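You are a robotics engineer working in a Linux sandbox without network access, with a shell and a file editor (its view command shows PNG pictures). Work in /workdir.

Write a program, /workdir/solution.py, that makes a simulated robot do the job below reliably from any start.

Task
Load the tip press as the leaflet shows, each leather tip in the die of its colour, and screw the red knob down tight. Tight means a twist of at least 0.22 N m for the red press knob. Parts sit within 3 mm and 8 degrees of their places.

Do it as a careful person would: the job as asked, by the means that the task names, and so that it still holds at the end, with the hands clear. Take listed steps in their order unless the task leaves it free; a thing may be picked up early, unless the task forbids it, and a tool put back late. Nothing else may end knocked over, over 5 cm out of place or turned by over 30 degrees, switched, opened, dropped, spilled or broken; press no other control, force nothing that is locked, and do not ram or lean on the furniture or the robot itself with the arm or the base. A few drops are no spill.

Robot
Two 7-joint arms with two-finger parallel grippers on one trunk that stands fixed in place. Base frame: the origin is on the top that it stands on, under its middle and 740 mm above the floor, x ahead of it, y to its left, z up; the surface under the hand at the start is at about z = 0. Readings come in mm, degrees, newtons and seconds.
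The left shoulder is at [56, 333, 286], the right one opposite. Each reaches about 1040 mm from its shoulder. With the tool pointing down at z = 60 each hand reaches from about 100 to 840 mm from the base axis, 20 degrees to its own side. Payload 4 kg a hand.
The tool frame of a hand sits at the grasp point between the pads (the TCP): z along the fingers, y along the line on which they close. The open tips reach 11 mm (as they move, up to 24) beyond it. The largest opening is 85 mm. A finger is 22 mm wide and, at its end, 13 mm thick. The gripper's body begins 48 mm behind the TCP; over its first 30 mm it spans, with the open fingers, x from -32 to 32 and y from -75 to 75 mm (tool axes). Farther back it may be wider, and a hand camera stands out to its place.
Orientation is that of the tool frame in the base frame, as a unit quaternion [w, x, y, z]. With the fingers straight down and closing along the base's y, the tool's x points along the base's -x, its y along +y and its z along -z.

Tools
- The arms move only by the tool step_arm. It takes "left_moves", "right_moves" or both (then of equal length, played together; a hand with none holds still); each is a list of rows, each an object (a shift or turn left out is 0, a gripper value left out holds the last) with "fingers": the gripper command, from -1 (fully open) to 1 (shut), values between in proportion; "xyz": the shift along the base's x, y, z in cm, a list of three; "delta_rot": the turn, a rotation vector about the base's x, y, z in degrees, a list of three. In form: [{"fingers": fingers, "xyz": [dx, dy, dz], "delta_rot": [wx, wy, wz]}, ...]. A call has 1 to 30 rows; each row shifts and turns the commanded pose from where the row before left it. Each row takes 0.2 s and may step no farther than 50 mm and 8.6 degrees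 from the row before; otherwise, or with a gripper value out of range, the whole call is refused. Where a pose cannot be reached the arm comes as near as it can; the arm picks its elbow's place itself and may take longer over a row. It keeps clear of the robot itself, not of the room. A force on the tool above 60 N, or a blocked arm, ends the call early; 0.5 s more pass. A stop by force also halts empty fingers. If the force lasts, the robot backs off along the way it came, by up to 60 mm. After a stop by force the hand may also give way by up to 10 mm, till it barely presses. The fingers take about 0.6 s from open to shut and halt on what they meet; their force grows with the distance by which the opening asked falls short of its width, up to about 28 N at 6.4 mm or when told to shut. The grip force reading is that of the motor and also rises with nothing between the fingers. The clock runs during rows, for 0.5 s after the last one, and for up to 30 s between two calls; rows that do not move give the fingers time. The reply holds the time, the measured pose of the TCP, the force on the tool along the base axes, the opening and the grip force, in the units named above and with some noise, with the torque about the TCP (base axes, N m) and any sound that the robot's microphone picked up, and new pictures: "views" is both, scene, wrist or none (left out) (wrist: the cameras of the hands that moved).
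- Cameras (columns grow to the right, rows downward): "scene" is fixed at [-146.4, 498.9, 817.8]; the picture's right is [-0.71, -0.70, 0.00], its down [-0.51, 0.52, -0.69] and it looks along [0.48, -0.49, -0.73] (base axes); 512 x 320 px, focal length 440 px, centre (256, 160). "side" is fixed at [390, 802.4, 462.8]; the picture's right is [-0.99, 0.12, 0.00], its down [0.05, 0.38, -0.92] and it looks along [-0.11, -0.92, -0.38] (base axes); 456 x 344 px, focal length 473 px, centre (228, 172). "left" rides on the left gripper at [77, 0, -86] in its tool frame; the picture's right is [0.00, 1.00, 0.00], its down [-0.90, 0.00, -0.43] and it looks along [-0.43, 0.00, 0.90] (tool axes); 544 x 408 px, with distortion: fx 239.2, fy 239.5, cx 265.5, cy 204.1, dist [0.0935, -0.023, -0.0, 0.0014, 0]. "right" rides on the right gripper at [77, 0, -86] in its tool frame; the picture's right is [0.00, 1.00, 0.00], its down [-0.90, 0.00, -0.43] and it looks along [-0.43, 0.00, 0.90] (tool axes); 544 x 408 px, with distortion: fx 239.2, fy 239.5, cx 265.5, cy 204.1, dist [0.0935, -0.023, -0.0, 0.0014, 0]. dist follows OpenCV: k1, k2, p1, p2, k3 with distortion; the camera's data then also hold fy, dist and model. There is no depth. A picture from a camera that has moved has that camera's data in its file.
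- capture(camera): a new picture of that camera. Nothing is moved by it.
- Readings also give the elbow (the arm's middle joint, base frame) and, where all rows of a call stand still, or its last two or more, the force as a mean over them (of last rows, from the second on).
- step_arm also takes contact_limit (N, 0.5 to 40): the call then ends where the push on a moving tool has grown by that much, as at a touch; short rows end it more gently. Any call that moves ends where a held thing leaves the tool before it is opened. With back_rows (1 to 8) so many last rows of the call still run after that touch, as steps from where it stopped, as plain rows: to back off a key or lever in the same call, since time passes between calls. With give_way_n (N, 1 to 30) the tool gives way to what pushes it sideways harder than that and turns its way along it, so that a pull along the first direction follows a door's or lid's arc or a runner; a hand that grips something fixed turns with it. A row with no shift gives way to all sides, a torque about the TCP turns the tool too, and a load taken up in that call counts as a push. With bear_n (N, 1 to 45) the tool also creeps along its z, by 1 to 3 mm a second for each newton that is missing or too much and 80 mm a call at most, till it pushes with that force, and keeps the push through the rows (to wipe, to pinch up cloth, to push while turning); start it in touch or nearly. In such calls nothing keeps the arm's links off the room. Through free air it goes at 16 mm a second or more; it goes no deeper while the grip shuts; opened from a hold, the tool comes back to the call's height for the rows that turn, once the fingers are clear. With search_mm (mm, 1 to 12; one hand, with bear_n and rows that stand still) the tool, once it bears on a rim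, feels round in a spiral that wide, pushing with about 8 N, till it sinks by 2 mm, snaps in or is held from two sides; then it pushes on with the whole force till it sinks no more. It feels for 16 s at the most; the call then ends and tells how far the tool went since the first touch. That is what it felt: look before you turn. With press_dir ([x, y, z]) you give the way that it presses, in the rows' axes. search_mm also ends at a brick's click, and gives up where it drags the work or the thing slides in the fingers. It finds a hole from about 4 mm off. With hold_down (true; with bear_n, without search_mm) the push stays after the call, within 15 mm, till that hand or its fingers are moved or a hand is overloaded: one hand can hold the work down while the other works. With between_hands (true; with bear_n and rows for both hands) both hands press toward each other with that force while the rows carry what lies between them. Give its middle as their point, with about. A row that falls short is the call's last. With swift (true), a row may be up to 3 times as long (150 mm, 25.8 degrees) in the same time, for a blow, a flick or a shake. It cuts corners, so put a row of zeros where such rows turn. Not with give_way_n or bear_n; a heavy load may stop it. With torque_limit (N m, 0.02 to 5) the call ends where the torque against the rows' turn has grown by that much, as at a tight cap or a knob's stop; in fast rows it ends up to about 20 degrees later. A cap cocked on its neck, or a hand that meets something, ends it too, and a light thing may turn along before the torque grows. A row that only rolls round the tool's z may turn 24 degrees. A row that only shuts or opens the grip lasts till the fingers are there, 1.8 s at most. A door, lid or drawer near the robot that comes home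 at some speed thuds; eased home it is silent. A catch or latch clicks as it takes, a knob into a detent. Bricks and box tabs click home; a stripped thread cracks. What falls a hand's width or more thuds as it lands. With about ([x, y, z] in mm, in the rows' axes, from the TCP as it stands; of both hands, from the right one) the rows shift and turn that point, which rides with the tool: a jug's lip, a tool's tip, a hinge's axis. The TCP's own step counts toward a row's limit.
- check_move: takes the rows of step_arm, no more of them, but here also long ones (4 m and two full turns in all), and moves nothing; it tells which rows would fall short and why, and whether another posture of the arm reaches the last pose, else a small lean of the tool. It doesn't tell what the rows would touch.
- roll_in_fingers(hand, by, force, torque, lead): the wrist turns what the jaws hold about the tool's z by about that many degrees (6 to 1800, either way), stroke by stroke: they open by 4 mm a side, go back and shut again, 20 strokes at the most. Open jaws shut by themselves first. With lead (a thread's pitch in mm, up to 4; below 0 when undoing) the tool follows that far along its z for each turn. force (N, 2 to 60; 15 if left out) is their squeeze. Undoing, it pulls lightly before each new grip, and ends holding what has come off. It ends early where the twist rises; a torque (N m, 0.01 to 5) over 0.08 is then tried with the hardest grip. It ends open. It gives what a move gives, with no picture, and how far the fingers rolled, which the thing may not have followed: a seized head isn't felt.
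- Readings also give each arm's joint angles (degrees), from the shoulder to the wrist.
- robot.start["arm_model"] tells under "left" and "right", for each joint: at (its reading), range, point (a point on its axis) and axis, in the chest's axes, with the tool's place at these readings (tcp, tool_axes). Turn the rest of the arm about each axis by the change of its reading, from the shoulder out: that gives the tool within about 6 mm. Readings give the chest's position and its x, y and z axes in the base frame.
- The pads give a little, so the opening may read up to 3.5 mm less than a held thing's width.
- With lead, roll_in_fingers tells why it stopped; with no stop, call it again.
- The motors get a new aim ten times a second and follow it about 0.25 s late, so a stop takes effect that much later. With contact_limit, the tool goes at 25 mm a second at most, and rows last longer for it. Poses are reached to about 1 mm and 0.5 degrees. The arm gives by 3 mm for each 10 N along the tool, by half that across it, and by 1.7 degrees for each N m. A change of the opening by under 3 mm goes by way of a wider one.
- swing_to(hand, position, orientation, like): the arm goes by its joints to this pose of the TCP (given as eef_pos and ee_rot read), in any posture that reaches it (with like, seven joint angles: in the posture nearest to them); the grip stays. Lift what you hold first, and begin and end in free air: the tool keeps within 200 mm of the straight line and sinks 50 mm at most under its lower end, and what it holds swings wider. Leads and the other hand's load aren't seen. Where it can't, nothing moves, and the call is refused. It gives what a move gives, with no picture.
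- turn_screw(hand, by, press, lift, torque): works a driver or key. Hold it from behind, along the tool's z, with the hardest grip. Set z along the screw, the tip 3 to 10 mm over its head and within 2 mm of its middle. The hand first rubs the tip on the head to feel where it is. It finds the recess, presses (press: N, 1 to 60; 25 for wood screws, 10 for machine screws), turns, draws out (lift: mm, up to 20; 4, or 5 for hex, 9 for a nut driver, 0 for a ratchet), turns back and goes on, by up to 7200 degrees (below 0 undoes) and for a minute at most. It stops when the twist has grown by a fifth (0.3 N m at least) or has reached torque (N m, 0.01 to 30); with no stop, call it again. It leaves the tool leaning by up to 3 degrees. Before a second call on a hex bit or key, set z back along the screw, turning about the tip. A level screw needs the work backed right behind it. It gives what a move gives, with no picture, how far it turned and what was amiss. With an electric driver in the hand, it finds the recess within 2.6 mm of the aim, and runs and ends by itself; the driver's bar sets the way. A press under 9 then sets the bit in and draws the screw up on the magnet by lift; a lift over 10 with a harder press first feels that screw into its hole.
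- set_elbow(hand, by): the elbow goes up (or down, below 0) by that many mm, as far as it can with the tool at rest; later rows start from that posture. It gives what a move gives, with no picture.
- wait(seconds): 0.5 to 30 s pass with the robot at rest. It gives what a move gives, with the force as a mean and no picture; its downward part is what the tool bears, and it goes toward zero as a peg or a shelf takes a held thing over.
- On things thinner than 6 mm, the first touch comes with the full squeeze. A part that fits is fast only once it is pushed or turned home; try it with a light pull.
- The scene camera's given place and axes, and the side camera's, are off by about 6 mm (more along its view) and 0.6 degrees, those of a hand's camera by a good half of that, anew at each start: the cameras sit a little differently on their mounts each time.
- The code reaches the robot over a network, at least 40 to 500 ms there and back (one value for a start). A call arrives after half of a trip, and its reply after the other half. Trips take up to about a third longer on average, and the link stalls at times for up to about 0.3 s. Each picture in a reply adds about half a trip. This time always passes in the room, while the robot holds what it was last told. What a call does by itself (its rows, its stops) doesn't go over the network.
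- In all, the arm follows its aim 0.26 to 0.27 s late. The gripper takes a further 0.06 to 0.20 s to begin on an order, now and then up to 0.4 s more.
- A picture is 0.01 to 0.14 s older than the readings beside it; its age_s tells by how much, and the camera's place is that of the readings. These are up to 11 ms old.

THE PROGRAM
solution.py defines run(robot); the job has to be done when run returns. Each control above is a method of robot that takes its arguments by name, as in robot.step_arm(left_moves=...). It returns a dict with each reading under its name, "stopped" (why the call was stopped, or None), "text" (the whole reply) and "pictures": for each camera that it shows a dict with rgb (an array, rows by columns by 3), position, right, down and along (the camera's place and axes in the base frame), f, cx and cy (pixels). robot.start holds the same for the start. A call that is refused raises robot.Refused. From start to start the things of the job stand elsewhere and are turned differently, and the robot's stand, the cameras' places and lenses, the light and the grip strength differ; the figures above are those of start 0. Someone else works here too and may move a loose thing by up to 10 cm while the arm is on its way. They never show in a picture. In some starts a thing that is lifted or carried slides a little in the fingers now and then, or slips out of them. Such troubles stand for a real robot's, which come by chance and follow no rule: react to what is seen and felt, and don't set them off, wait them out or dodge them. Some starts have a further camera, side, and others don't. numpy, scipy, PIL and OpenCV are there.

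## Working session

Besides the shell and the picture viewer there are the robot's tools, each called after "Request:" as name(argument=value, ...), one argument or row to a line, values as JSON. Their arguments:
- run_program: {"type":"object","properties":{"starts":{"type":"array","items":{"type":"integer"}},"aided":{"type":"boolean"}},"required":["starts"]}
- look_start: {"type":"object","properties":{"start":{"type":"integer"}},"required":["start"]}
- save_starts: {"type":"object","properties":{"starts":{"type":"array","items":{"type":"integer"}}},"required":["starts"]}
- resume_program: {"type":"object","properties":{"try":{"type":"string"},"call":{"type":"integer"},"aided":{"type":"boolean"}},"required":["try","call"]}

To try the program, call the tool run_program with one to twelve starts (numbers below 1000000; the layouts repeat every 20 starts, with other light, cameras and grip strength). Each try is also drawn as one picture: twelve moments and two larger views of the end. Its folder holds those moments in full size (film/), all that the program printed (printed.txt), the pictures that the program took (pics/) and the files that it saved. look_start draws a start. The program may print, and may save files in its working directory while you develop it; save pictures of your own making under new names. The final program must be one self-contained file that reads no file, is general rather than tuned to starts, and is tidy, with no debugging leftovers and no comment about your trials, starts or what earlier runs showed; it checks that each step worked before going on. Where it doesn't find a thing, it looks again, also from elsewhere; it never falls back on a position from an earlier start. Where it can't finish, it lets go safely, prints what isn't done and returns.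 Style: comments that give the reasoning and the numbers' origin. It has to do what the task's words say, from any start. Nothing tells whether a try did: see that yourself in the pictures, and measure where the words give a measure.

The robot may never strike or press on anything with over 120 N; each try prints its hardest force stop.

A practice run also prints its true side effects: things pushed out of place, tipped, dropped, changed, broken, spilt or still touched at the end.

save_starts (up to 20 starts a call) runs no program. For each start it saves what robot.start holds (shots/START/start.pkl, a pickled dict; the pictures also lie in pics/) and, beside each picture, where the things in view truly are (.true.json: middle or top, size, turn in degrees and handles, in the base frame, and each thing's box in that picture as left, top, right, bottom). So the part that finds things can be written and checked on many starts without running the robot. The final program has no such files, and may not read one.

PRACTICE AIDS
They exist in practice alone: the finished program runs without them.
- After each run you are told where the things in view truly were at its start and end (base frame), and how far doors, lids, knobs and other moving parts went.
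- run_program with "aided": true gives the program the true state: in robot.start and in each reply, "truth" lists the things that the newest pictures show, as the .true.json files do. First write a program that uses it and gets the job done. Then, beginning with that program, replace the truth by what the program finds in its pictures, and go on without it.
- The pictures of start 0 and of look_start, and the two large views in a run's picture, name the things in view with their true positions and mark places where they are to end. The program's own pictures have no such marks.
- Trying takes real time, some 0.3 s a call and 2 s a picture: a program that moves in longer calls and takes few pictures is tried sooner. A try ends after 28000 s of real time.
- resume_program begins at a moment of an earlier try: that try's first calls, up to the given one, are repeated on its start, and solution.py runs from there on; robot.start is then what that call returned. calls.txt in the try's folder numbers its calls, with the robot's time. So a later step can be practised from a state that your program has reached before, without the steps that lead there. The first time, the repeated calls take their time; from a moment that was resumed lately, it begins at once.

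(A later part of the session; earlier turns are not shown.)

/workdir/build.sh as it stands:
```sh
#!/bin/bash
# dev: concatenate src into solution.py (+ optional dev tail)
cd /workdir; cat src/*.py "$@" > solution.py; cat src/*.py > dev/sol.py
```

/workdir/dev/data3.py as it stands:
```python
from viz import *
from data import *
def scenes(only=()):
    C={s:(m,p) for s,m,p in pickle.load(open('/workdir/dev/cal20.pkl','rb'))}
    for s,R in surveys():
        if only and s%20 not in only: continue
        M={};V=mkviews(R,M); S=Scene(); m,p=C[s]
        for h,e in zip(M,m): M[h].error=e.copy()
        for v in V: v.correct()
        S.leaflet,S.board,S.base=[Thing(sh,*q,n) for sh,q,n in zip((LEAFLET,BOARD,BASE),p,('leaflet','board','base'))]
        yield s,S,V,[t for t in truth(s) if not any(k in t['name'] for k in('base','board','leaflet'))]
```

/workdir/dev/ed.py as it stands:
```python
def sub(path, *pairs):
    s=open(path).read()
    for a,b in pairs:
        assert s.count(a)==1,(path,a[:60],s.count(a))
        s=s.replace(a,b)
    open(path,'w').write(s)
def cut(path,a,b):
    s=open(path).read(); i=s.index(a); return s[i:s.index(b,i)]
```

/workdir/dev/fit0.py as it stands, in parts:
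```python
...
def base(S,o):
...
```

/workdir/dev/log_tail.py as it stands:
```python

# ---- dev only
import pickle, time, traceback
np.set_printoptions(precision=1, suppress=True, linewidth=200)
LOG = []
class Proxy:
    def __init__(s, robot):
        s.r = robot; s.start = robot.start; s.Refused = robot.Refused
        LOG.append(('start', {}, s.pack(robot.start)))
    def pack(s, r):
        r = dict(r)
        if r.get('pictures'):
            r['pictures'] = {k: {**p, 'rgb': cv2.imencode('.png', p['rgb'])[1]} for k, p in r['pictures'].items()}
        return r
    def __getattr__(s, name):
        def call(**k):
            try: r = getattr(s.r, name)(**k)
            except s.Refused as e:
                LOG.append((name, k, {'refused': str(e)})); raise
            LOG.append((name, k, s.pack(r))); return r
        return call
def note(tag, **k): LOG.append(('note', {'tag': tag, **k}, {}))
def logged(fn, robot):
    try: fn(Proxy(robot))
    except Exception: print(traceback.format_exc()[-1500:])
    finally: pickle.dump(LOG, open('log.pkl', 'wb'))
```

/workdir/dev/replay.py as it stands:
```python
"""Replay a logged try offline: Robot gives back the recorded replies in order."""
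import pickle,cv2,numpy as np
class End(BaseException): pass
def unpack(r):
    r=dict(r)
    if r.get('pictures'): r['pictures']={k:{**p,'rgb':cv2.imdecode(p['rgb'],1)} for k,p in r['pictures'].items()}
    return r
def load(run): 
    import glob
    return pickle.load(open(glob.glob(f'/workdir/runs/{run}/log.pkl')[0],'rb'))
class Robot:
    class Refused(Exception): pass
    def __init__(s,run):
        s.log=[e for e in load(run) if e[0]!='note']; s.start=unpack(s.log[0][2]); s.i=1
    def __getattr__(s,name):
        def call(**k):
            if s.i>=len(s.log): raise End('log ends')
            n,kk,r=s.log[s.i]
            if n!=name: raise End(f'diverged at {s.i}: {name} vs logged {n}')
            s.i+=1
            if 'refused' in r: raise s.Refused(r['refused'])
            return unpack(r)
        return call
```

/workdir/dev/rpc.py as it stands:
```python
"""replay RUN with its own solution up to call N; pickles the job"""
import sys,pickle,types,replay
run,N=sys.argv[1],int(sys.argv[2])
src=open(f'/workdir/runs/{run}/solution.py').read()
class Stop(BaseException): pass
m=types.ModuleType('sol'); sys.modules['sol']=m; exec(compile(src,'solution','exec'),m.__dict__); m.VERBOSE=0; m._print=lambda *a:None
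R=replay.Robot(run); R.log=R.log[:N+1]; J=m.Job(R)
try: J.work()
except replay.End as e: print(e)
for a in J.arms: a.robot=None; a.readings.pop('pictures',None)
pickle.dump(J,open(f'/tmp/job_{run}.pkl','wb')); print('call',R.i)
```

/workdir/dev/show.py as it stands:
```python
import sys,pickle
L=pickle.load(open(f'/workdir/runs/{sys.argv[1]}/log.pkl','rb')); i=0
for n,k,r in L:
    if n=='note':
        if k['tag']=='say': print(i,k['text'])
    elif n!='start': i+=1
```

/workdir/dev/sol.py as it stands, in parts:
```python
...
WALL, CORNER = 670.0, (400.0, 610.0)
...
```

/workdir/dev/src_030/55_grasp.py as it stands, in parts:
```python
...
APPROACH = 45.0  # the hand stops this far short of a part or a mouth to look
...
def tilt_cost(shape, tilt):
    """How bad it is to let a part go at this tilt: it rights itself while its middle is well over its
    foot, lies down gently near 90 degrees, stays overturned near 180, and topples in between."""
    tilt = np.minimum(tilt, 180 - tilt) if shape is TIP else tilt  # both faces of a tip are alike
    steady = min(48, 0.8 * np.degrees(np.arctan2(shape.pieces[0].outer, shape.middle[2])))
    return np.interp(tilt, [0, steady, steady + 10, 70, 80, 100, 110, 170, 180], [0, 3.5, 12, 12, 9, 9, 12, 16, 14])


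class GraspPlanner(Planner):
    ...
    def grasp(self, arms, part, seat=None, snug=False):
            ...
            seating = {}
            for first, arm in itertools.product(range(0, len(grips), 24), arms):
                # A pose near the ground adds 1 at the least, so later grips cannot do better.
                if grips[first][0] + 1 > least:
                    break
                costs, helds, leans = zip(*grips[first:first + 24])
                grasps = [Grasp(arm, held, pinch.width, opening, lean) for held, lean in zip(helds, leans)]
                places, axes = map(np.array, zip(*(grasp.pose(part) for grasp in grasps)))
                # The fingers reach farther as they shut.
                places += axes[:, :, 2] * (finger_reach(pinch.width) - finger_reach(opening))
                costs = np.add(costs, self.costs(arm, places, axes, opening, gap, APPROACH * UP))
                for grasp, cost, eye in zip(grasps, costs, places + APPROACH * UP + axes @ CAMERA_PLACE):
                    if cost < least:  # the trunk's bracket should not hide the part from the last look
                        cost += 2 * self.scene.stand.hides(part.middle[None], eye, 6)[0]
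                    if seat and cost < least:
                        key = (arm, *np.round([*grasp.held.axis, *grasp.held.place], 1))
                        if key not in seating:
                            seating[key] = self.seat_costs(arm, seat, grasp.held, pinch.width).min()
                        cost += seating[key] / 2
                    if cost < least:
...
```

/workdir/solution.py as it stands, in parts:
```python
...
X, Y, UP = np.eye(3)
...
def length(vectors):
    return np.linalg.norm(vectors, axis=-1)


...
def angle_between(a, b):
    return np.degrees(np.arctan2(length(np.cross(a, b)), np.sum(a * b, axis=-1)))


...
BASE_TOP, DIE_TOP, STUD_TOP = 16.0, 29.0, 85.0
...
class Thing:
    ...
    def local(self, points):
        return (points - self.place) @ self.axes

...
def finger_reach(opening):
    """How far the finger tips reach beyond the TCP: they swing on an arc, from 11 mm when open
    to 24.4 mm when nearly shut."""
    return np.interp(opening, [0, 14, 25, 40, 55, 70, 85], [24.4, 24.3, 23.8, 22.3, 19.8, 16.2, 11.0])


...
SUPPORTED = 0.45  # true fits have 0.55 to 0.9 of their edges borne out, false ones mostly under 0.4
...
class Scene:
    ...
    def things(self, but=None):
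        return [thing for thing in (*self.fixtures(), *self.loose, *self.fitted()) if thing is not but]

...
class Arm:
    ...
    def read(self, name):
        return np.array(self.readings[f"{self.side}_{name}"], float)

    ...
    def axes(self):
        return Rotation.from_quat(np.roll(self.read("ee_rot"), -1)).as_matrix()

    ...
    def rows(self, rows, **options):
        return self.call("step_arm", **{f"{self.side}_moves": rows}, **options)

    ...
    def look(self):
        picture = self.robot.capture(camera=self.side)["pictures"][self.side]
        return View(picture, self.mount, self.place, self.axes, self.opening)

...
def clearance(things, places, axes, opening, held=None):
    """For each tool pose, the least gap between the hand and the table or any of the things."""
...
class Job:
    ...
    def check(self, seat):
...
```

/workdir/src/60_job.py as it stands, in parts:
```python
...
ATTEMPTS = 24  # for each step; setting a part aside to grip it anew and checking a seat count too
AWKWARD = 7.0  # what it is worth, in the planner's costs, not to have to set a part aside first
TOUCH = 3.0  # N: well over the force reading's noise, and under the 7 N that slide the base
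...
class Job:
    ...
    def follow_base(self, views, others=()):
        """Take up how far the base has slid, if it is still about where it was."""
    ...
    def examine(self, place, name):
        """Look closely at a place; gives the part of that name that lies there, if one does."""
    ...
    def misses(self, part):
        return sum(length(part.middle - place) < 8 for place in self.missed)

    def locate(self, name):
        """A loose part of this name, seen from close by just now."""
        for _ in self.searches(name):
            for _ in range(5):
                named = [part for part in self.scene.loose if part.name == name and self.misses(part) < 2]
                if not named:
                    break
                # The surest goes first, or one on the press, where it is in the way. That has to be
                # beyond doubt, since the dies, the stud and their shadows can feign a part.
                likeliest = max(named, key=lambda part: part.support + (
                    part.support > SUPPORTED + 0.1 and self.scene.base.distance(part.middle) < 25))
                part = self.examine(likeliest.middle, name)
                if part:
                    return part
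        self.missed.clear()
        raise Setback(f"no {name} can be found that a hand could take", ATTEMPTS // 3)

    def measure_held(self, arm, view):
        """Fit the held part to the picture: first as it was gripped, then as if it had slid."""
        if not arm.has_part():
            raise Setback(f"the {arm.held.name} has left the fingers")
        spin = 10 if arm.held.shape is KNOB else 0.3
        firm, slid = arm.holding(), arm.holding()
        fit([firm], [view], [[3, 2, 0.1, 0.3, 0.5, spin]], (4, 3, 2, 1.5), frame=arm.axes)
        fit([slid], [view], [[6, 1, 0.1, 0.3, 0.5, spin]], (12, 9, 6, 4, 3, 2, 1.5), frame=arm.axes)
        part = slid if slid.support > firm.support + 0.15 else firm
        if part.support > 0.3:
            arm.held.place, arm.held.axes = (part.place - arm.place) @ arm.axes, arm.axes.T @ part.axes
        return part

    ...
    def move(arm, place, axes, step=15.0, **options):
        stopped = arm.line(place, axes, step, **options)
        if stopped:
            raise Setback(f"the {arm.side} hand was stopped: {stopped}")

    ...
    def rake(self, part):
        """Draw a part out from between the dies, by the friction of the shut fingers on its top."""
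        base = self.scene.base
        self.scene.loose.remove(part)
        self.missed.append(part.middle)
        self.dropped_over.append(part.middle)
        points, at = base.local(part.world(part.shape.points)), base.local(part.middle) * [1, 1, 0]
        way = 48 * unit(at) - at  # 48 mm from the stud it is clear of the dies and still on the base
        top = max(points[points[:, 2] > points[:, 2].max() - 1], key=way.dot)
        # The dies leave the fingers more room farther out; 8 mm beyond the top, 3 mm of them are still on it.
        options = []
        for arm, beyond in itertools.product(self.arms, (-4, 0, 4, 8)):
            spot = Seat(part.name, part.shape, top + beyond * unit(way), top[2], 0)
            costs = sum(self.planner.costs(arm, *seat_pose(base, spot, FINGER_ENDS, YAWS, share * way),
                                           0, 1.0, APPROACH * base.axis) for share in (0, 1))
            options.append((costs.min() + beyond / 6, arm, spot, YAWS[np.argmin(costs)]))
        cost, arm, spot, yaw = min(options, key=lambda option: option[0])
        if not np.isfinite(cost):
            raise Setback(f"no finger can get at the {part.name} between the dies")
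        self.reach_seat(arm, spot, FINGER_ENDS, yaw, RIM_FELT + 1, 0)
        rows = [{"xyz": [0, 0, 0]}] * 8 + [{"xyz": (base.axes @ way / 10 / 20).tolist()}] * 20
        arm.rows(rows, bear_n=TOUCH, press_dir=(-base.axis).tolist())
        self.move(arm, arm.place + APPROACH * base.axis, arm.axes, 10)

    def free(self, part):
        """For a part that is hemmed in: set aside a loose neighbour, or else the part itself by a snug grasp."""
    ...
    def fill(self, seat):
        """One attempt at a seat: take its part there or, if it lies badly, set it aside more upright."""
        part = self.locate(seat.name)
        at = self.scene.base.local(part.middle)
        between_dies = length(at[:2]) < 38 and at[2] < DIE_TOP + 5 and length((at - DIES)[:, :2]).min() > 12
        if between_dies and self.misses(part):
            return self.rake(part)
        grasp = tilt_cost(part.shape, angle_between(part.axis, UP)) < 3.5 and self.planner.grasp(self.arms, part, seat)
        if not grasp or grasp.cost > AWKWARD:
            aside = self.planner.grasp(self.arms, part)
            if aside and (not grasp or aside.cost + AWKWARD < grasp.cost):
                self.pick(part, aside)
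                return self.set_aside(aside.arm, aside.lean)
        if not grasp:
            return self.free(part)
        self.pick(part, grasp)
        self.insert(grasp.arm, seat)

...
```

View /workdir/pics/a.png

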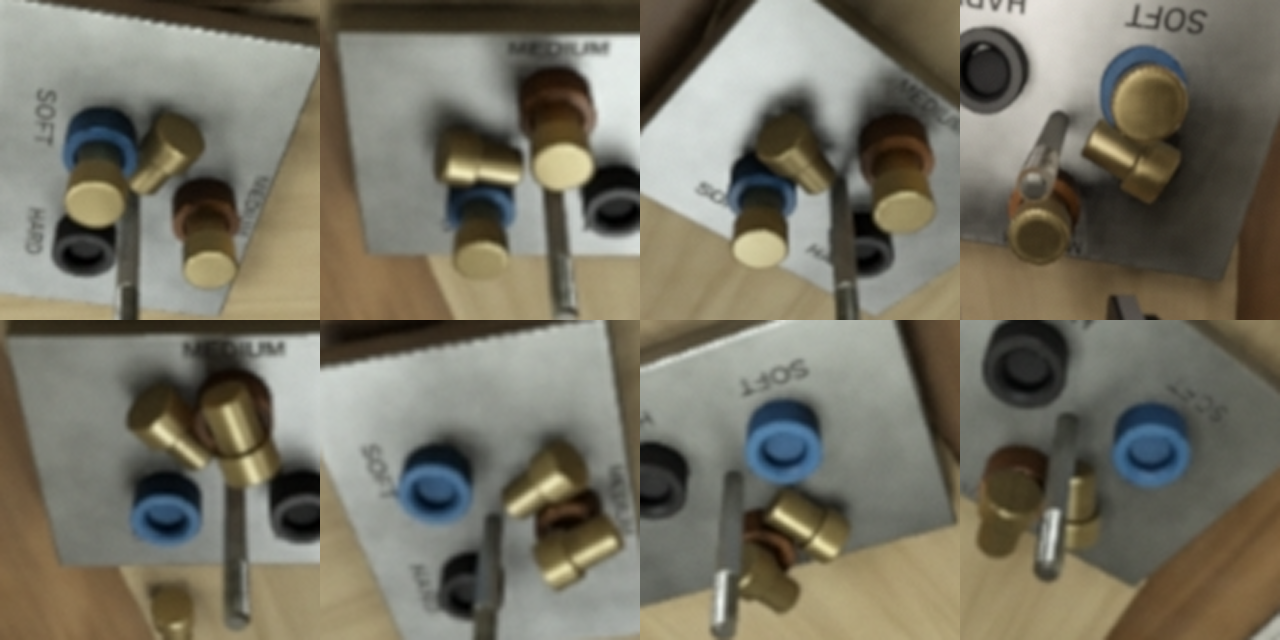

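```bash
cd /workdir; PYTHONPATH=$PYTHONPATH:dev python3 - <<'E'
from ed import *
sub('src/55_grasp.py',("""                # The fingers reach farther as they shut.
                places += axes[:, :, 2] * (finger_reach(pinch.width) - finger_reach(opening))
                costs = np.add(costs, self.costs(arm, places, axes, opening, gap, APPROACH * UP))
""","""                # As they shut, the fingers reach farther, and must meet nothing but the part.
                costs = np.where(clearance(self.scene.things(part), places, axes, pinch.width) > 0, costs, np.inf)
                places += axes[:, :, 2] * (finger_reach(pinch.width) - finger_reach(opening))
                costs += self.costs(arm, places, axes, opening, gap, APPROACH * UP)
"""))
sub('src/60_job.py',("""AWKWARD = 7.0""","""MISSES = 3  # after so many vain tries at one place, the part is looked for elsewhere
AWKWARD = 7.0"""),
(cut('src/60_job.py',"                named = [part for part in self.scene.loose if part.name == name and self.misses","                if part:\n                    return part\n        self.missed.clear()"),
"""                named = [part for part in self.scene.loose if part.name == name and self.misses(part) < MISSES]
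                if not named:
                    break
                part = self.examine(max(named, key=lambda part: part.support).middle, name)
"""),
("""    def measure_held(self, arm, view):""",'''    def stray(self):
        """A loose part on the press, where it is in the way, if a close look bears one out."""
        for part in list(self.scene.loose):
            at = self.scene.base.local(part.middle)
            if length(at[:2]) < 60 and at[2] > BASE_TOP and self.misses(part) < MISSES:
                part = self.examine(part.middle, part.name)
                # That has to be beyond doubt, since the dies, the stud and their shadows can feign a part.
                if part and part.support > SUPPORTED + 0.1:
                    return part
                if part:
                    self.scene.loose.remove(part)
        return None

    def measure_held(self, arm, view):'''),
("""        arm.rows(rows, bear_n=TOUCH, press_dir=(-base.axis).tolist())
        self.move(arm, arm.place + APPROACH * base.axis, arm.axes, 10)
""","""        arm.rows(rows, bear_n=TOUCH, press_dir=(-base.axis).tolist())
        self.move(arm, arm.place + APPROACH * base.axis, arm.axes, 10)
        self.follow_base([arm.look()])
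"""),
('''        """One attempt at a seat: take its part there or, if it lies badly, set it aside more upright."""
        part = self.locate(seat.name)
''','''        """One attempt at a seat: take its part there, or set aside one that lies badly or in the way."""
        part = self.stray() or self.locate(seat.name)
'''),
("""        grasp = tilt_cost(part.shape, angle_between(part.axis, UP)) < 3.5 and self.planner.grasp(self.arms, part, seat)
""","""        upright = tilt_cost(part.shape, angle_between(part.axis, UP)) < 3.5
        grasp = part.name == seat.name and upright and self.planner.grasp(self.arms, part, seat)
"""))
E
./build.sh; cp dev/good_030.py solution.py; cat dev/t20.py; cat dev/t29.py
```

```text
from data3 import *
from replay import Robot
import time,sys,os,pickle
np.set_printoptions(precision=0,suppress=True,linewidth=200)
R=Robot('013_start42')
SH={'tip':TIP,'plunger':PLUNGER,'plate':PLATE,'knob':KNOB,'base':BASE,'board':BOARD,'leaflet':LEAFLET,'':STAND}
def cached(n):
    f=f'/workdir/dev/cache/scene{n}.pkl'; os.makedirs('cache',exist_ok=True)
    if not os.path.exists(f):
        for s,S,V,T in scenes([n]):
            S.find_parts(V); pickle.dump(([(t.name,t.place,t.axes) for t in S.things()],[x.name.split()[0] for x in S.seats(V)[:3]]),open(f,'wb'))
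    ts,cols=pickle.load(open(f,'rb')); S=Scene()
    for n,p,a in ts[1:]:
        t=Thing(SH[n.split(' ')[-1]],p,a,n)
        if n in('base','board','leaflet'): setattr(S,n,t)
        else: S.loose.append(t)
    h=BASE_TOP+np.cumsum([0,8,28,20.])
    seats=[*(Seat(f"{c} tip",TIP,d+h[0]*UP,DIE_TOP,4.0) for c,d in zip(cols,DIES)),*(Seat("plunger",PLUNGER,d+h[1]*UP,DIE_TOP,6.0) for d in DIES),Seat("plate",PLATE,h[2]*UP,STUD_TOP,STUD_TOP-h[2]),Seat("knob",KNOB,h[3]*UP,STUD_TOP,6.5)]
    J=Job(R); J.scene=S; J.planner=GraspPlanner(S); J.seats=seats
    for a in J.arms: a.readings[a.side+'_joint angles']=a.kinematics.solve(a.rest_pose[0][None],a.rest_pose[1][None])[0][0]
    return J
def plan(J,part,seat):
    S=J.scene; o=''
    for _ in range(5):
        tilt=angle_between(part.axis,UP)
        g=tilt_cost(part.shape,tilt)<3.5 and J.planner.grasp(J.arms,part,seat)
        if not g or g.cost>AWKWARD:
            a=J.planner.grasp(J.arms,part)
            if not a and not g:
                nb=[x for x in S.loose if x is not part and x.distance(part.middle)<45]
                x=next((x for x in nb if J.planner.grasp(J.arms,x) or J.planner.grasp(J.arms,x,snug=True)),None)
                if x: S.loose.remove(x); o+='[nb]'; continue
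                a=J.planner.grasp(J.arms,part,snug=True); o+='snug'
            if a and (not g or a.cost+AWKWARD<g.cost):
                a.arm.held=a.held; a.arm.readings[a.arm.side+'_gripper_width']=a.width; S.loose.remove(part)
                pl,ax=J.planner.free_pose(J.arms,a.arm,a.lean); h=Thing(a.held.shape,pl+ax@a.held.place,ax@a.held.axes); a.arm.held=None; t=angle_between(h.axis,UP)
                o+=f'[{a.arm.side[0]}{a.cost:.0f} t{tilt:.0f}>{t:.0f}]'
                if part.shape is TIP: t=min(t,180-t)
                name=part.name; part=S.resting(part.shape,h.middle,0 if t<(50 if part.shape is not PLUNGER else 22) else 180 if t>150 else 82 if part.shape is PLUNGER else 90,np.degrees(np.arctan2(h.axis[1],h.axis[0]))); part.name=name; S.loose.append(part); continue
        S.loose.remove(part)
        return o+(f'{g.arm.side[0]}{g.cost:.0f}' if g else f'NONE{part.middle}')
    S.loose.remove(part); return o+'LOOP'
if __name__=='__main__':
  for n in map(int,sys.argv[1:]):
    J=cached(n); S=J.scene; o=f'{n}:'; t0=time.time()
    for seat in J.seats:
        c=[p for p in S.loose if p.name==seat.name]
        o+=' '+(plan(J,c[0],seat) if c else 'none'); S.filled.append(seat)
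    print(o,f'{time.time()-t0:.0f}s',flush=True)
from t20 import *
import collections
rng=np.random.default_rng(int(sys.argv[1])); where=sys.argv[2]; N=int(sys.argv[3])
C=collections.Counter(); bad=[]
for it in range(N):
    n=int(rng.integers(20)); J=cached(n); S=J.scene; k=int(rng.integers(8)); seat=J.seats[k]
    for s in J.seats[:k+1]:
        c=[p for p in S.loose if p.name==s.name]
        if c: old=c[0]; S.loose.remove(c[0])
    S.filled=J.seats[:k]; sh=seat.shape
    tilt=rng.choice({TIP:[0,0,0,90],PLUNGER:[82,82,82,0,180],PLATE:[0],KNOB:[0,0,180]}[sh])
    for _ in range(300):
        p=S.base.world(np.array([rng.uniform(-66,66),rng.uniform(-48,48),16])) if where=='base' else old.middle+rng.uniform(20,130)*heading(rng.uniform(0,360))
        part=S.resting(sh,p,tilt,rng.uniform(0,360)); part.name=seat.name; P=part.world(sh.points)
        if min(t.distance(P).min() for t in S.things())>-0.8 and (where=='base' or S.ground(p)[1]<2): break
    else: continue
    S.loose.append(part)
    try: r=plan(J,part,seat)
    except Setback as e: r='NONE'+str(e)
    ok='NONE' not in r and 'LOOP' not in r; C[seat.name.split()[-1],int(tilt),ok]+=1
    if not ok: bad.append((n,k,int(tilt),r[:40],S.base.local(part.middle)[:2],'base%.0f leaf%.0f stand%.0f loose%.0f'%tuple(min([t.distance(P).min() for t in ts] or [99]) for ts in([S.base],[S.leaflet],[S.stand],S.loose))))
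print(sorted(C.items()))
for b in bad: print(*b)
```

```bash
cd /workdir/dev; (timeout 560 python3 t20.py 0 1 2 3 4 5 6 7 8 9 > o1.txt 2>&1 &  timeout 560 python3 t20.py 10 11 12 13 14 15 16 17 18 19 > o2.txt 2>&1; wait); cat o1.txt o2.txt | cut -c1-200
```

```text
0: r5 r3 l4 l2 r1 l1 r4 l2 5s
1: l4 r5 r4 l1 l1 r1 r2 l3 4s
2: r4 l5 r5 l1 l1 [r3 t82>0]r1 l4 r3 6s
3: l5 r5 l4 r1 l1 l1 r4 r2 6s
4: r4 r6 r4 r1 l1 l1 r2 l1 4s
5: r7 r6 r4 l2 r2 r2 l6 r2 10s
6: [l7 t90>30]r4 r4 l6 [r4 t82>0]r1 r3 r2 l4 r2 7s
7: l7 r4 l4 r1 l3 r2 r3 l2 8s
8: l6 l7 l4 r2 l1 l1 r4 l4 9s
9: l4 r4 l4 l1 r1 l1 r2 r3 5s
10: r3 r4 r5 l1 [r5 t82>15]l1 l1 r3 l5 6s
11: l4 r5 l4 r1 l1 [l12 t180>90][l3 t82>0]l1 r3 r2 7s
12: l5 l4 r5 l1 r1 l1 r2 l1 3s
13: r5 l5 r4 l1 l2 l1 l3 l2 5s
14: l4 r4 l9 r2 r1 [r6 t82>15]r1 r2 l2 7s
15: l5 l4 l4 l1 l1 r1 l3 l3 4s
16: l6 l4 r4 r3 l1 r1 l3 r2 6s
17: r5 l4 l4 l2 r1 l1 r2 l3 4s
18: r6 l6 r4 r4 r1 l1 r2 r1 7s
19: r4 r8 l4 [r13 t82>90][r3 t82>0]r1 r1 none r2 l1 10s
```

```bash
cd /workdir; df -h . | tail -1
./build.sh dev/log_tail.py dev/trace_tail.py; python3 -c "import ast;ast.parse(open('solution.py').read())"
```

```text
/dev/vda        252G  4.4G   77G   6% /
```

Request:
run_program(
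  starts=[220,221,223,225,227,229,231,234,235,236,237,239],
)

```text
start 220: the program ran to its end; ended at 1253 s after 534 calls; force stops 0; side effects: none; picture: runs/034_start220/film.png
truly, at the start (base frame, mm): tip press base middle [308.0, -32.0, 52.0], turned -93.0 degrees; blue leather tip middle [385.0, -78.0, 13.0], turned 60.0 degrees; brass plunger middle [406.0, 209.0, 14.0], turned 76.0 degrees; brown leather tip middle [256.0, 237.0, 4.0], turned 10.0 degrees; brass plunger middle [313.0, 223.0, 14.0], turned 146.0 degrees; black leather tip middle [222.0, -3.0, 13.0], turned 27.0 degrees; brass plunger middle [149.0, 96.0, 14.0], turned 22.0 degrees; pressure plate middle [338.0, -271.0, 15.0], turned 108.0 degrees; red press knob middle [245.0, -203.0, 20.0], turned -36.0 degrees; tip press board middle [313.0, -33.0, 5.0], turned -93.0 degrees; tip press leaflet middle [582.0, 73.0, 133.0], turned -90.0 degrees
truly, at the end (base frame, mm): tip press base middle [309.0, -31.0, 52.0], turned -93.0 degrees; brass plunger middle [296.0, -6.0, 47.0], turned -166.0 degrees; brown leather tip middle [336.0, -33.0, 29.0], turned 143.0 degrees; brass plunger middle [336.0, -33.0, 47.0], turned -143.0 degrees; black leather tip middle [294.0, -54.0, 29.0], turned 24.0 degrees; brass plunger middle [294.0, -54.0, 47.0], turned 109.0 degrees; pressure plate middle [309.0, -30.0, 71.0], turned 161.0 degrees; red press knob middle [309.0, -31.0, 91.0], turned -33.0 degrees
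Done: the press is loaded and its knob is tight.

start 221: the program ran to its end; ended at 1289 s after 505 calls; force stops 0; side effects: none; picture: runs/034_start221/film.png
truly, at the start (base frame, mm): tip press base middle [260.0, -54.0, 52.0], turned 57.0 degrees; blue leather tip middle [135.0, 166.0, 4.0], turned -154.0 degrees; brass plunger middle [397.0, -2.0, 23.0], turned 118.0 degrees; brown leather tip middle [315.0, 59.0, 13.0], turned 14.0 degrees; brass plunger middle [432.0, -146.0, 14.0], turned 178.0 degrees; black leather tip middle [431.0, -71.0, 4.0], turned -135.0 degrees; brass plunger middle [410.0, 209.0, 14.0], turned -124.0 degrees; pressure plate middle [421.0, -305.0, 10.0], turned 42.0 degrees; red press knob middle [237.0, -256.0, 20.0], turned -143.0 degrees; tip press leaflet middle [568.0, 43.0, 133.0], turned -88.0 degrees; tip press board middle [318.0, -60.0, 5.0], turned -90.0 degrees
truly, at the end (base frame, mm): tip press base middle [260.0, -54.0, 52.0], turned 57.0 degrees; blue leather tip middle [259.0, -81.0, 29.0], turned 174.0 degrees; brass plunger middle [284.0, -41.0, 47.0], turned -34.0 degrees; brown leather tip middle [236.0, -39.0, 29.0], turned 173.0 degrees; brass plunger middle [259.0, -82.0, 47.0], turned 55.0 degrees; black leather tip middle [284.0, -41.0, 29.0], turned 72.0 degrees; brass plunger middle [236.0, -38.0, 47.0], turned -37.0 degrees; pressure plate middle [260.0, -55.0, 71.0], turned 130.0 degrees; red press knob middle [260.0, -54.0, 91.0], turned -87.0 degrees
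Done: the press is loaded and its knob is tight.

start 223: the program ran to its end; ended at 1263 s after 533 calls; force stops 0; side effects: none; picture: runs/034_start223/film.png
truly, at the start (base frame, mm): tip press base middle [263.0, -10.0, 52.0], turned -90.0 degrees; blue leather tip middle [300.0, 224.0, 4.0], turned 133.0 degrees; brass plunger middle [351.0, -69.0, 23.0], turned 119.0 degrees; brown leather tip middle [204.0, -244.0, 4.0], turned 125.0 degrees; brass plunger middle [127.0, 71.0, 14.0], turned 174.0 degrees; black leather tip middle [300.0, 99.0, 13.0], turned 47.0 degrees; brass plunger middle [397.0, 195.0, 14.0], turned 175.0 degrees; pressure plate middle [103.0, -61.0, 10.0], turned -3.0 degrees; red press knob middle [180.0, 123.0, 20.0], turned 55.0 degrees; tip press leaflet middle [521.0, -58.0, 133.0], turned -82.0 degrees; tip press board middle [268.0, -10.0, 5.0], turned -90.0 degrees
truly, at the end (base frame, mm): tip press base middle [263.0, -10.0, 52.0], turned -90.0 degrees; blue leather tip middle [248.0, 15.0, 29.0], turned 131.0 degrees; brass plunger middle [248.0, -34.0, 47.0], turned 134.0 degrees; brown leather tip middle [290.0, -10.0, 29.0], turned -140.0 degrees; brass plunger middle [248.0, 14.0, 47.0], turned 99.0 degrees; black leather tip middle [249.0, -34.0, 29.0], turned 20.0 degrees; brass plunger middle [291.0, -10.0, 47.0], turned 101.0 degrees; pressure plate middle [262.0, -10.0, 71.0], turned 14.0 degrees; red press knob middle [263.0, -10.0, 91.0], turned -12.0 degrees
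Setback: the plunger is no longer where it was.
Done: the press is loaded and its knob is tight.

start 225: the program ran to its end; ended at 1308 s after 547 calls; force stops 0; side effects: none; picture: runs/034_start225/film.png
truly, at the start (base frame, mm): tip press base middle [179.0, 190.0, 47.0], turned -87.0 degrees; blue leather tip middle [276.0, 177.0, 4.0], turned -100.0 degrees; brass plunger middle [213.0, 2.0, 23.0], turned -79.0 degrees; brass plunger middle [54.0, -89.0, 14.0], turned 169.0 degrees; black leather tip middle [299.0, 114.0, 13.0], turned -22.0 degrees; brass plunger middle [209.0, -112.0, 23.0], turned -79.0 degrees; pressure plate middle [81.0, -224.0, 10.0], turned -104.0 degrees; red press knob middle [75.0, 99.0, 11.0], turned 122.0 degrees; tip press leaflet middle [469.0, -33.0, 133.0], turned -92.0 degrees; tip press board middle [230.0, -73.0, 5.0], turned -93.0 degrees
truly, at the end (base frame, mm): tip press base middle [178.0, 192.0, 47.0], turned -87.0 degrees; brass plunger middle [164.0, 167.0, 44.0], turned 29.0 degrees; brass plunger middle [163.0, 216.0, 41.0], turned -128.0 degrees; brass plunger middle [205.0, 194.0, 42.0], turned 179.0 degrees; pressure plate middle [178.0, 194.0, 66.0], turned 78.0 degrees; red press knob middle [177.0, 195.0, 87.0], turned 97.0 degrees
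Done: the press is loaded and its knob is tight.

start 227: the program ran to its end; ended at 1297 s after 569 calls; force stops 0; side effects: none; picture: runs/034_start227/film.png
truly, at the start (base frame, mm): tip press base middle [184.0, 67.0, 52.0], turned -125.0 degrees; blue leather tip middle [294.0, 137.0, 13.0], turned -32.0 degrees; brass plunger middle [278.0, 330.0, 14.0], turned 26.0 degrees; brown leather tip middle [249.0, 370.0, 4.0], turned -16.0 degrees; brass plunger middle [7.0, 101.0, 14.0], turned -154.0 degrees; black leather tip middle [299.0, 66.0, 13.0], turned 118.0 degrees; brass plunger middle [156.0, 194.0, 23.0], turned 13.0 degrees; pressure plate middle [279.0, -101.0, 19.0], turned -43.0 degrees; red press knob middle [129.0, -130.0, 11.0], turned -42.0 degrees; tip press leaflet middle [487.0, 39.0, 133.0], turned -92.0 degrees; tip press board middle [218.0, 90.0, 5.0], turned -90.0 degrees
truly, at the end (base frame, mm): tip press base middle [187.0, 67.0, 52.0], turned -124.0 degrees; brass plunger middle [189.0, 95.0, 47.0], turned 52.0 degrees; brass plunger middle [161.0, 55.0, 47.0], turned -14.0 degrees; brass plunger middle [210.0, 51.0, 47.0], turned -52.0 degrees; pressure plate middle [187.0, 67.0, 71.0], turned -37.0 degrees; red press knob middle [187.0, 67.0, 91.0], turned -74.0 degrees
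Setback: the right hand did not get to [210.  52. 123.]: stopped in row 8 (right hand): the held thing left the tool; the commanded pose is now the measured one.
Setback: the right hand did not get to [ 393. -317.   80.]: no way there is free.
set aside plunger [ 329.1 -300.4   16.3] lean 45 tilt 0
Done: the press is loaded and its knob is tight.

start 229: the program ran to its end; ended at 1453 s after 629 calls; force stops 0; side effects: none; picture: runs/034_start229/film.png
truly, at the start (base frame, mm): tip press base middle [311.0, -41.0, 52.0], turned -90.0 degrees; blue leather tip middle [276.0, 67.0, 13.0], turned 38.0 degrees; brass plunger middle [407.0, 155.0, 23.0], turned -19.0 degrees; brown leather tip middle [334.0, 215.0, 4.0], turned -116.0 degrees; brass plunger middle [443.0, 108.0, 14.0], turned 59.0 degrees; black leather tip middle [394.0, -125.0, 13.0], turned 177.0 degrees; brass plunger middle [436.0, -66.0, 14.0], turned -109.0 degrees; pressure plate middle [320.0, -191.0, 19.0], turned -170.0 degrees; red press knob middle [133.0, 20.0, 11.0], turned -3.0 degrees; tip press leaflet middle [590.0, 28.0, 133.0], turned -94.0 degrees; tip press board middle [316.0, -41.0, 5.0], turned -90.0 degrees
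truly, at the end (base frame, mm): tip press base middle [312.0, -44.0, 52.0], turned -90.0 degrees; brass plunger middle [340.0, -44.0, 47.0], turned 41.0 degrees; brown leather tip middle [340.0, -44.0, 29.0], turned -110.0 degrees; brass plunger middle [298.0, -20.0, 47.0], turned 14.0 degrees; brass plunger middle [297.0, -68.0, 47.0], turned -169.0 degrees; pressure plate middle [311.0, -44.0, 71.0], turned -154.0 degrees; red press knob middle [312.0, -44.0, 91.0], turned -30.0 degrees
Setback: the left hand did not get to [296. -70. 121.]: stopped in row 12 (left hand): the held thing left the tool; the commanded pose is now the measured one.
Setback: the right hand did not get to [298. -69. 121.]: stopped in row 9 (right hand): the held thing left the tool; the commanded pose is now the measured one.
set aside plunger [360.1 209.8   9.3] lean 0.0 tilt 90
Setback: the left hand did not get to [356. 193.  79.]: stopped in row 10 (left hand): the held thing left the tool; the commanded pose is now the measured one.
Done: the press is loaded and its knob is tight.

start 231: the program ran to its end; ended at 1470 s after 642 calls; force stops 0; side effects: none; picture: runs/034_start231/film.png
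truly, at the start (base frame, mm): tip press base middle [294.0, 89.0, 52.0], turned 18.0 degrees; blue leather tip middle [169.0, 257.0, 4.0], turned 119.0 degrees; brass plunger middle [77.0, 100.0, 14.0], turned -47.0 degrees; brown leather tip middle [433.0, 161.0, 4.0], turned 81.0 degrees; brass plunger middle [159.0, -31.0, 14.0], turned -18.0 degrees; black leather tip middle [329.0, 200.0, 13.0], turned -16.0 degrees; brass plunger middle [452.0, 35.0, 14.0], turned -31.0 degrees; pressure plate middle [271.0, -130.0, 19.0], turned 75.0 degrees; red press knob middle [153.0, 138.0, 11.0], turned 66.0 degrees; tip press leaflet middle [569.0, 76.0, 133.0], turned -96.0 degrees; tip press board middle [318.0, 40.0, 5.0], turned -90.0 degrees
truly, at the end (base frame, mm): tip press base middle [294.0, 89.0, 52.0], turned 18.0 degrees; brass plunger middle [286.0, 116.0, 47.0], turned -45.0 degrees; brass plunger middle [274.0, 68.0, 47.0], turned -106.0 degrees; brass plunger middle [321.0, 83.0, 47.0], turned 123.0 degrees; pressure plate middle [294.0, 88.0, 71.0], turned 123.0 degrees; red press knob middle [294.0, 89.0, 91.0], turned 42.0 degrees
set aside plunger [329.7 -29.9  18. ] lean -45.0 tilt 90
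Setback: the left hand did not get to [342. -18.  88.]: stopped in row 30 (left hand): the held thing left the tool; the commanded pose is now the measured one.
Done: the press is loaded and its knob is tight.

start 234: the program ran to its end; ended at 1239 s after 575 calls; force stops 0; side effects: none; picture: runs/034_start234/film.png
truly, at the start (base frame, mm): tip press base middle [300.0, -27.0, 52.0], turned 118.0 degrees; blue leather tip middle [142.0, 51.0, 4.0], turned -98.0 degrees; brass plunger middle [91.0, 113.0, 14.0], turned -26.0 degrees; brown leather tip middle [129.0, -69.0, 4.0], turned 58.0 degrees; brass plunger middle [200.0, 229.0, 14.0], turned 7.0 degrees; black leather tip middle [86.0, -45.0, 4.0], turned 37.0 degrees; brass plunger middle [260.0, 193.0, 9.0], turned 168.0 degrees; pressure plate middle [325.0, -213.0, 19.0], turned 28.0 degrees; red press knob middle [223.0, -201.0, 20.0], turned 80.0 degrees; tip press leaflet middle [500.0, -16.0, 133.0], turned -89.0 degrees; tip press board middle [279.0, -31.0, 5.0], turned -91.0 degrees
truly, at the end (base frame, mm): tip press base middle [301.0, -27.0, 52.0], turned 118.0 degrees; blue leather tip middle [325.0, -42.0, 29.0], turned 175.0 degrees; brass plunger middle [325.0, -42.0, 47.0], turned -148.0 degrees; brown leather tip middle [276.0, -40.0, 29.0], turned -22.0 degrees; brass plunger middle [277.0, -40.0, 47.0], turned 35.0 degrees; brass plunger middle [302.0, 1.0, 47.0], turned 107.0 degrees; pressure plate middle [302.0, -27.0, 71.0], turned 67.0 degrees; red press knob middle [301.0, -27.0, 91.0], turned 65.0 degrees
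set aside plunger [240.5 119.9  25.6] lean 45.0 tilt 15
Done: the press is loaded and its knob is tight.

start 235: the program ran to its end; ended at 1378 s after 595 calls; force stops 0; side effects: none; picture: runs/034_start235/film.png
truly, at the start (base frame, mm): tip press base middle [337.0, -60.0, 52.0], turned 139.0 degrees; blue leather tip middle [428.0, 74.0, 4.0], turned 96.0 degrees; brass plunger middle [336.0, 213.0, 14.0], turned 94.0 degrees; brown leather tip middle [144.0, -188.0, 4.0], turned -157.0 degrees; brass plunger middle [156.0, -1.0, 14.0], turned 5.0 degrees; black leather tip middle [423.0, 145.0, 4.0], turned -18.0 degrees; brass plunger middle [305.0, 75.0, 23.0], turned 164.0 degrees; pressure plate middle [141.0, -89.0, 10.0], turned 117.0 degrees; red press knob middle [233.0, -309.0, 11.0], turned 75.0 degrees; tip press leaflet middle [565.0, -75.0, 133.0], turned -87.0 degrees; tip press board middle [318.0, -60.0, 5.0], turned -90.0 degrees
truly, at the end (base frame, mm): tip press base middle [339.0, -55.0, 52.0], turned 139.0 degrees; blue leather tip middle [366.0, -61.0, 29.0], turned -74.0 degrees; brass plunger middle [330.0, -29.0, 47.0], turned 101.0 degrees; brown leather tip middle [321.0, -77.0, 29.0], turned 134.0 degrees; brass plunger middle [366.0, -60.0, 47.0], turned 39.0 degrees; black leather tip middle [330.0, -29.0, 29.0], turned 46.0 degrees; brass plunger middle [321.0, -76.0, 47.0], turned 56.0 degrees; pressure plate middle [340.0, -55.0, 71.0], turned 164.0 degrees; red press knob middle [339.0, -55.0, 91.0], turned 59.0 degrees
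set aside plunger [270.9  89.6  25.3] lean 45.0 tilt 15
Done: the press is loaded and its knob is tight.

start 236: the program ran to its end; ended at 1177 s after 507 calls; force stops 0; side effects: none; picture: runs/034_start236/film.png
truly, at the start (base frame, mm): tip press base middle [199.0, 49.0, 48.0], turned 71.0 degrees; blue leather tip middle [229.0, -81.0, 13.0], turned 71.0 degrees; brass plunger middle [338.0, 40.0, 23.0], turned -97.0 degrees; brown leather tip middle [320.0, 363.0, 4.0], turned -48.0 degrees; brass plunger middle [215.0, 267.0, 14.0], turned 148.0 degrees; black leather tip middle [314.0, -37.0, 13.0], turned 26.0 degrees; brass plunger middle [369.0, 119.0, 23.0], turned 66.0 degrees; pressure plate middle [109.0, -119.0, 10.0], turned -127.0 degrees; red press knob middle [88.0, 98.0, 11.0], turned -126.0 degrees; tip press leaflet middle [590.0, 37.0, 133.0], turned -87.0 degrees; tip press board middle [321.0, 30.0, 5.0], turned -93.0 degrees
truly, at the end (base frame, mm): tip press base middle [198.0, 51.0, 48.0], turned 72.0 degrees; brass plunger middle [172.0, 59.0, 40.0], turned -159.0 degrees; brown leather tip middle [174.0, 59.0, 22.0], turned 131.0 degrees; brass plunger middle [219.0, 69.0, 45.0], turned 9.0 degrees; brass plunger middle [204.0, 23.0, 44.0], turned 109.0 degrees; pressure plate middle [196.0, 52.0, 67.0], turned -86.0 degrees; red press knob middle [194.0, 51.0, 87.0], turned 161.0 degrees
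Done: the press is loaded and its knob is tight.

start 237: the program ran to its end; ended at 1238 s after 569 calls; force stops 0; side effects: none; picture: runs/034_start237/film.png
truly, at the start (base frame, mm): tip press base middle [313.0, -10.0, 52.0], turned -90.0 degrees; blue leather tip middle [404.0, 246.0, 4.0], turned 123.0 degrees; brass plunger middle [272.0, 112.0, 23.0], turned -156.0 degrees; brown leather tip middle [242.0, 226.0, 4.0], turned 160.0 degrees; brass plunger middle [290.0, 202.0, 14.0], turned -156.0 degrees; black leather tip middle [135.0, -80.0, 4.0], turned 31.0 degrees; brass plunger middle [395.0, 4.0, 23.0], turned 10.0 degrees; pressure plate middle [400.0, -195.0, 19.0], turned 0.0 degrees; red press knob middle [228.0, -247.0, 11.0], turned 7.0 degrees; tip press leaflet middle [578.0, -56.0, 133.0], turned -91.0 degrees; tip press board middle [318.0, -10.0, 5.0], turned -90.0 degrees
truly, at the end (base frame, mm): tip press base middle [313.0, -10.0, 52.0], turned -90.0 degrees; blue leather tip middle [299.0, 14.0, 29.0], turned -86.0 degrees; brass plunger middle [299.0, 14.0, 47.0], turned -37.0 degrees; brown leather tip middle [341.0, -11.0, 29.0], turned 9.0 degrees; brass plunger middle [341.0, -11.0, 47.0], turned -111.0 degrees; black leather tip middle [299.0, -34.0, 29.0], turned -58.0 degrees; brass plunger middle [300.0, -34.0, 47.0], turned -110.0 degrees; pressure plate middle [313.0, -11.0, 71.0], turned 43.0 degrees; red press knob middle [313.0, -10.0, 91.0], turned -30.0 degrees
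Setback: the brown tip is no longer where it was.
set aside brown tip [329.9 269.2   5.2] lean 15.0 tilt 30
Done: the press is loaded and its knob is tight.

start 239: the program ran to its end; ended at 1443 s after 611 calls; force stops 0; side effects: none; picture: runs/034_start239/film.png
truly, at the start (base frame, mm): tip press base middle [263.0, -10.0, 52.0], turned -90.0 degrees; blue leather tip middle [103.0, 12.0, 4.0], turned 24.0 degrees; brass plunger middle [185.0, 124.0, 23.0], turned 10.0 degrees; brown leather tip middle [88.0, 147.0, 4.0], turned 25.0 degrees; brass plunger middle [225.0, 180.0, 23.0], turned -177.0 degrees; black leather tip middle [278.0, 87.0, 13.0], turned -47.0 degrees; brass plunger middle [186.0, 215.0, 9.0], turned -14.0 degrees; pressure plate middle [322.0, -198.0, 19.0], turned 25.0 degrees; red press knob middle [92.0, -99.0, 11.0], turned -136.0 degrees; tip press leaflet middle [537.0, 11.0, 133.0], turned -79.0 degrees; tip press board middle [268.0, -10.0, 5.0], turned -90.0 degrees
truly, at the end (base frame, mm): tip press base middle [264.0, -6.0, 52.0], turned -90.0 degrees; blue leather tip middle [250.0, 19.0, 29.0], turned 123.0 degrees; brass plunger middle [250.0, 18.0, 47.0], turned -80.0 degrees; brown leather tip middle [292.0, -6.0, 29.0], turned 125.0 degrees; brass plunger middle [293.0, -6.0, 47.0], turned -161.0 degrees; black leather tip middle [250.0, -30.0, 29.0], turned -78.0 degrees; brass plunger middle [250.0, -30.0, 47.0], turned -56.0 degrees; pressure plate middle [264.0, -6.0, 71.0], turned 43.0 degrees; red press knob middle [264.0, -6.0, 91.0], turned -116.0 degrees
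Setback: the fingers shut to 0.4 mm, not on a brown tip.
Setback: the right hand did not get to [246.  20. 112.]: no way there is free.
set aside blue tip [ 390.1 -299.1    3.8] lean -30 tilt 0
set aside plunger [ 390.3 -299.    15.8] lean 45.0 tilt 15
Done: the press is loaded and its knob is tight.
```

```bash
cd /workdir; ./build.sh; cp solution.py dev/good_034.py; rm -rf dev/src_034; cp -r src dev/src_034; cd dev; for r in 227 239 229; do python3 show.py 034_start$r | grep -v "feel\|shift" | grep -B3 -A3 '!! Set' | cut -c1-170; echo; done
```

```text
206 seated black tip True t 435.2
212 located plunger [  8.4 100.8  13.9] tilt 0 0.59
223 picked right held [ 0.1  0.  40.9] lam 0 w 19.0 sup 0.51
225 !! Setback: the right hand did not get to [210.  52. 123.]: stopped in row 8 (right hand): the held thing left the tool; the commanded pose is now the measured one.
240 located plunger [ -6.7 121.1   8.8] tilt 82 0.59
250 picked right held [-11.6   0.   36.8] lam 45 w 18.6 sup 0.53
259 !! Setback: the right hand did not get to [ 393. -317.   80.]: no way there is free.
270 set aside plunger [ 329.1 -300.4   16.3] lean 45 tilt 0
279 located plunger [158.7 193.7  22.6] tilt 0 0.7
292 picked right held [ 0.3  0.  40.6] lam 0 w 18.6 sup 0.81

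78 survey base [262.3 -10.   51. ] 0.7 ['plate', 'knob', 'blue tip', 'black tip', 'plunger', 'brown tip', 'plunger', 'plunger']
91 located brown tip [ 86.9 146.8   3.9] tilt 0 0.78
101 !! Setback: the fingers shut to 0.4 mm, not on a brown tip.
118 located brown tip [ 77.3 246.    4. ] tilt 0 0.75
136 picked left held [12.5  0.  27.6] lam 45 w 13.8 sup 0.62
166 seated brown tip True t 389.0
172 located blue tip [102.7  11.8   3.9] tilt 0 0.8
182 picked right held [10.7  0.  28.6] lam 30 w 13.7 sup 0.82
182 !! Setback: the right hand did not get to [246.  20. 112.]: no way there is free.
192 set aside blue tip [ 390.1 -299.1    3.8] lean -30 tilt 0
199 located blue tip [ 389.3 -299.     3.9] tilt 0 0.78
209 picked right held [-0.1  0.  27.7] lam 0 w 13.9 sup 0.8

311 seated plunger True t 612.2
317 located plunger [435.  -65.3  13.9] tilt 0 0.61
330 picked left held [-1.4  0.  39.9] lam 0 w 18.5 sup 0.8
332 !! Setback: the left hand did not get to [296. -70. 121.]: stopped in row 12 (left hand): the held thing left the tool; the commanded pose is now the measured one.
347 seated plunger True t 681.4
353 seated plunger True t 691.2
359 seated plunger False t 702.0
371 located plunger [439.4 -59.8  13.9] tilt 0 0.58
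382 picked right held [-0.1  0.  40.1] lam 0 w 18.8 sup 0.68
384 !! Setback: the right hand did not get to [298. -69. 121.]: stopped in row 9 (right hand): the held thing left the tool; the commanded pose is now the measured one.
403 located plunger [435.3 -39.7   8.8] tilt 82 0.67
414 picked left held [ -0.2 -14.   23. ] lam 90 w 28.1 sup 0.78
422 set aside plunger [360.1 209.8   9.3] lean 0.0 tilt 90
436 located plunger [361.5 207.4   8.8] tilt 82 0.62
449 picked left held [-12.5   0.   36.2] lam 45 w 18.9 sup 0.65
452 !! Setback: the left hand did not get to [356. 193.  79.]: stopped in row 10 (left hand): the held thing left the tool; the commanded pose is now the measured one.
468 located plunger [309.8 194.8  13.8] tilt 0 0.67
481 picked right held [-0.5  0.  40.5] lam 0 w 18.5 sup 0.69
509 seated plunger True t 1035.9
```

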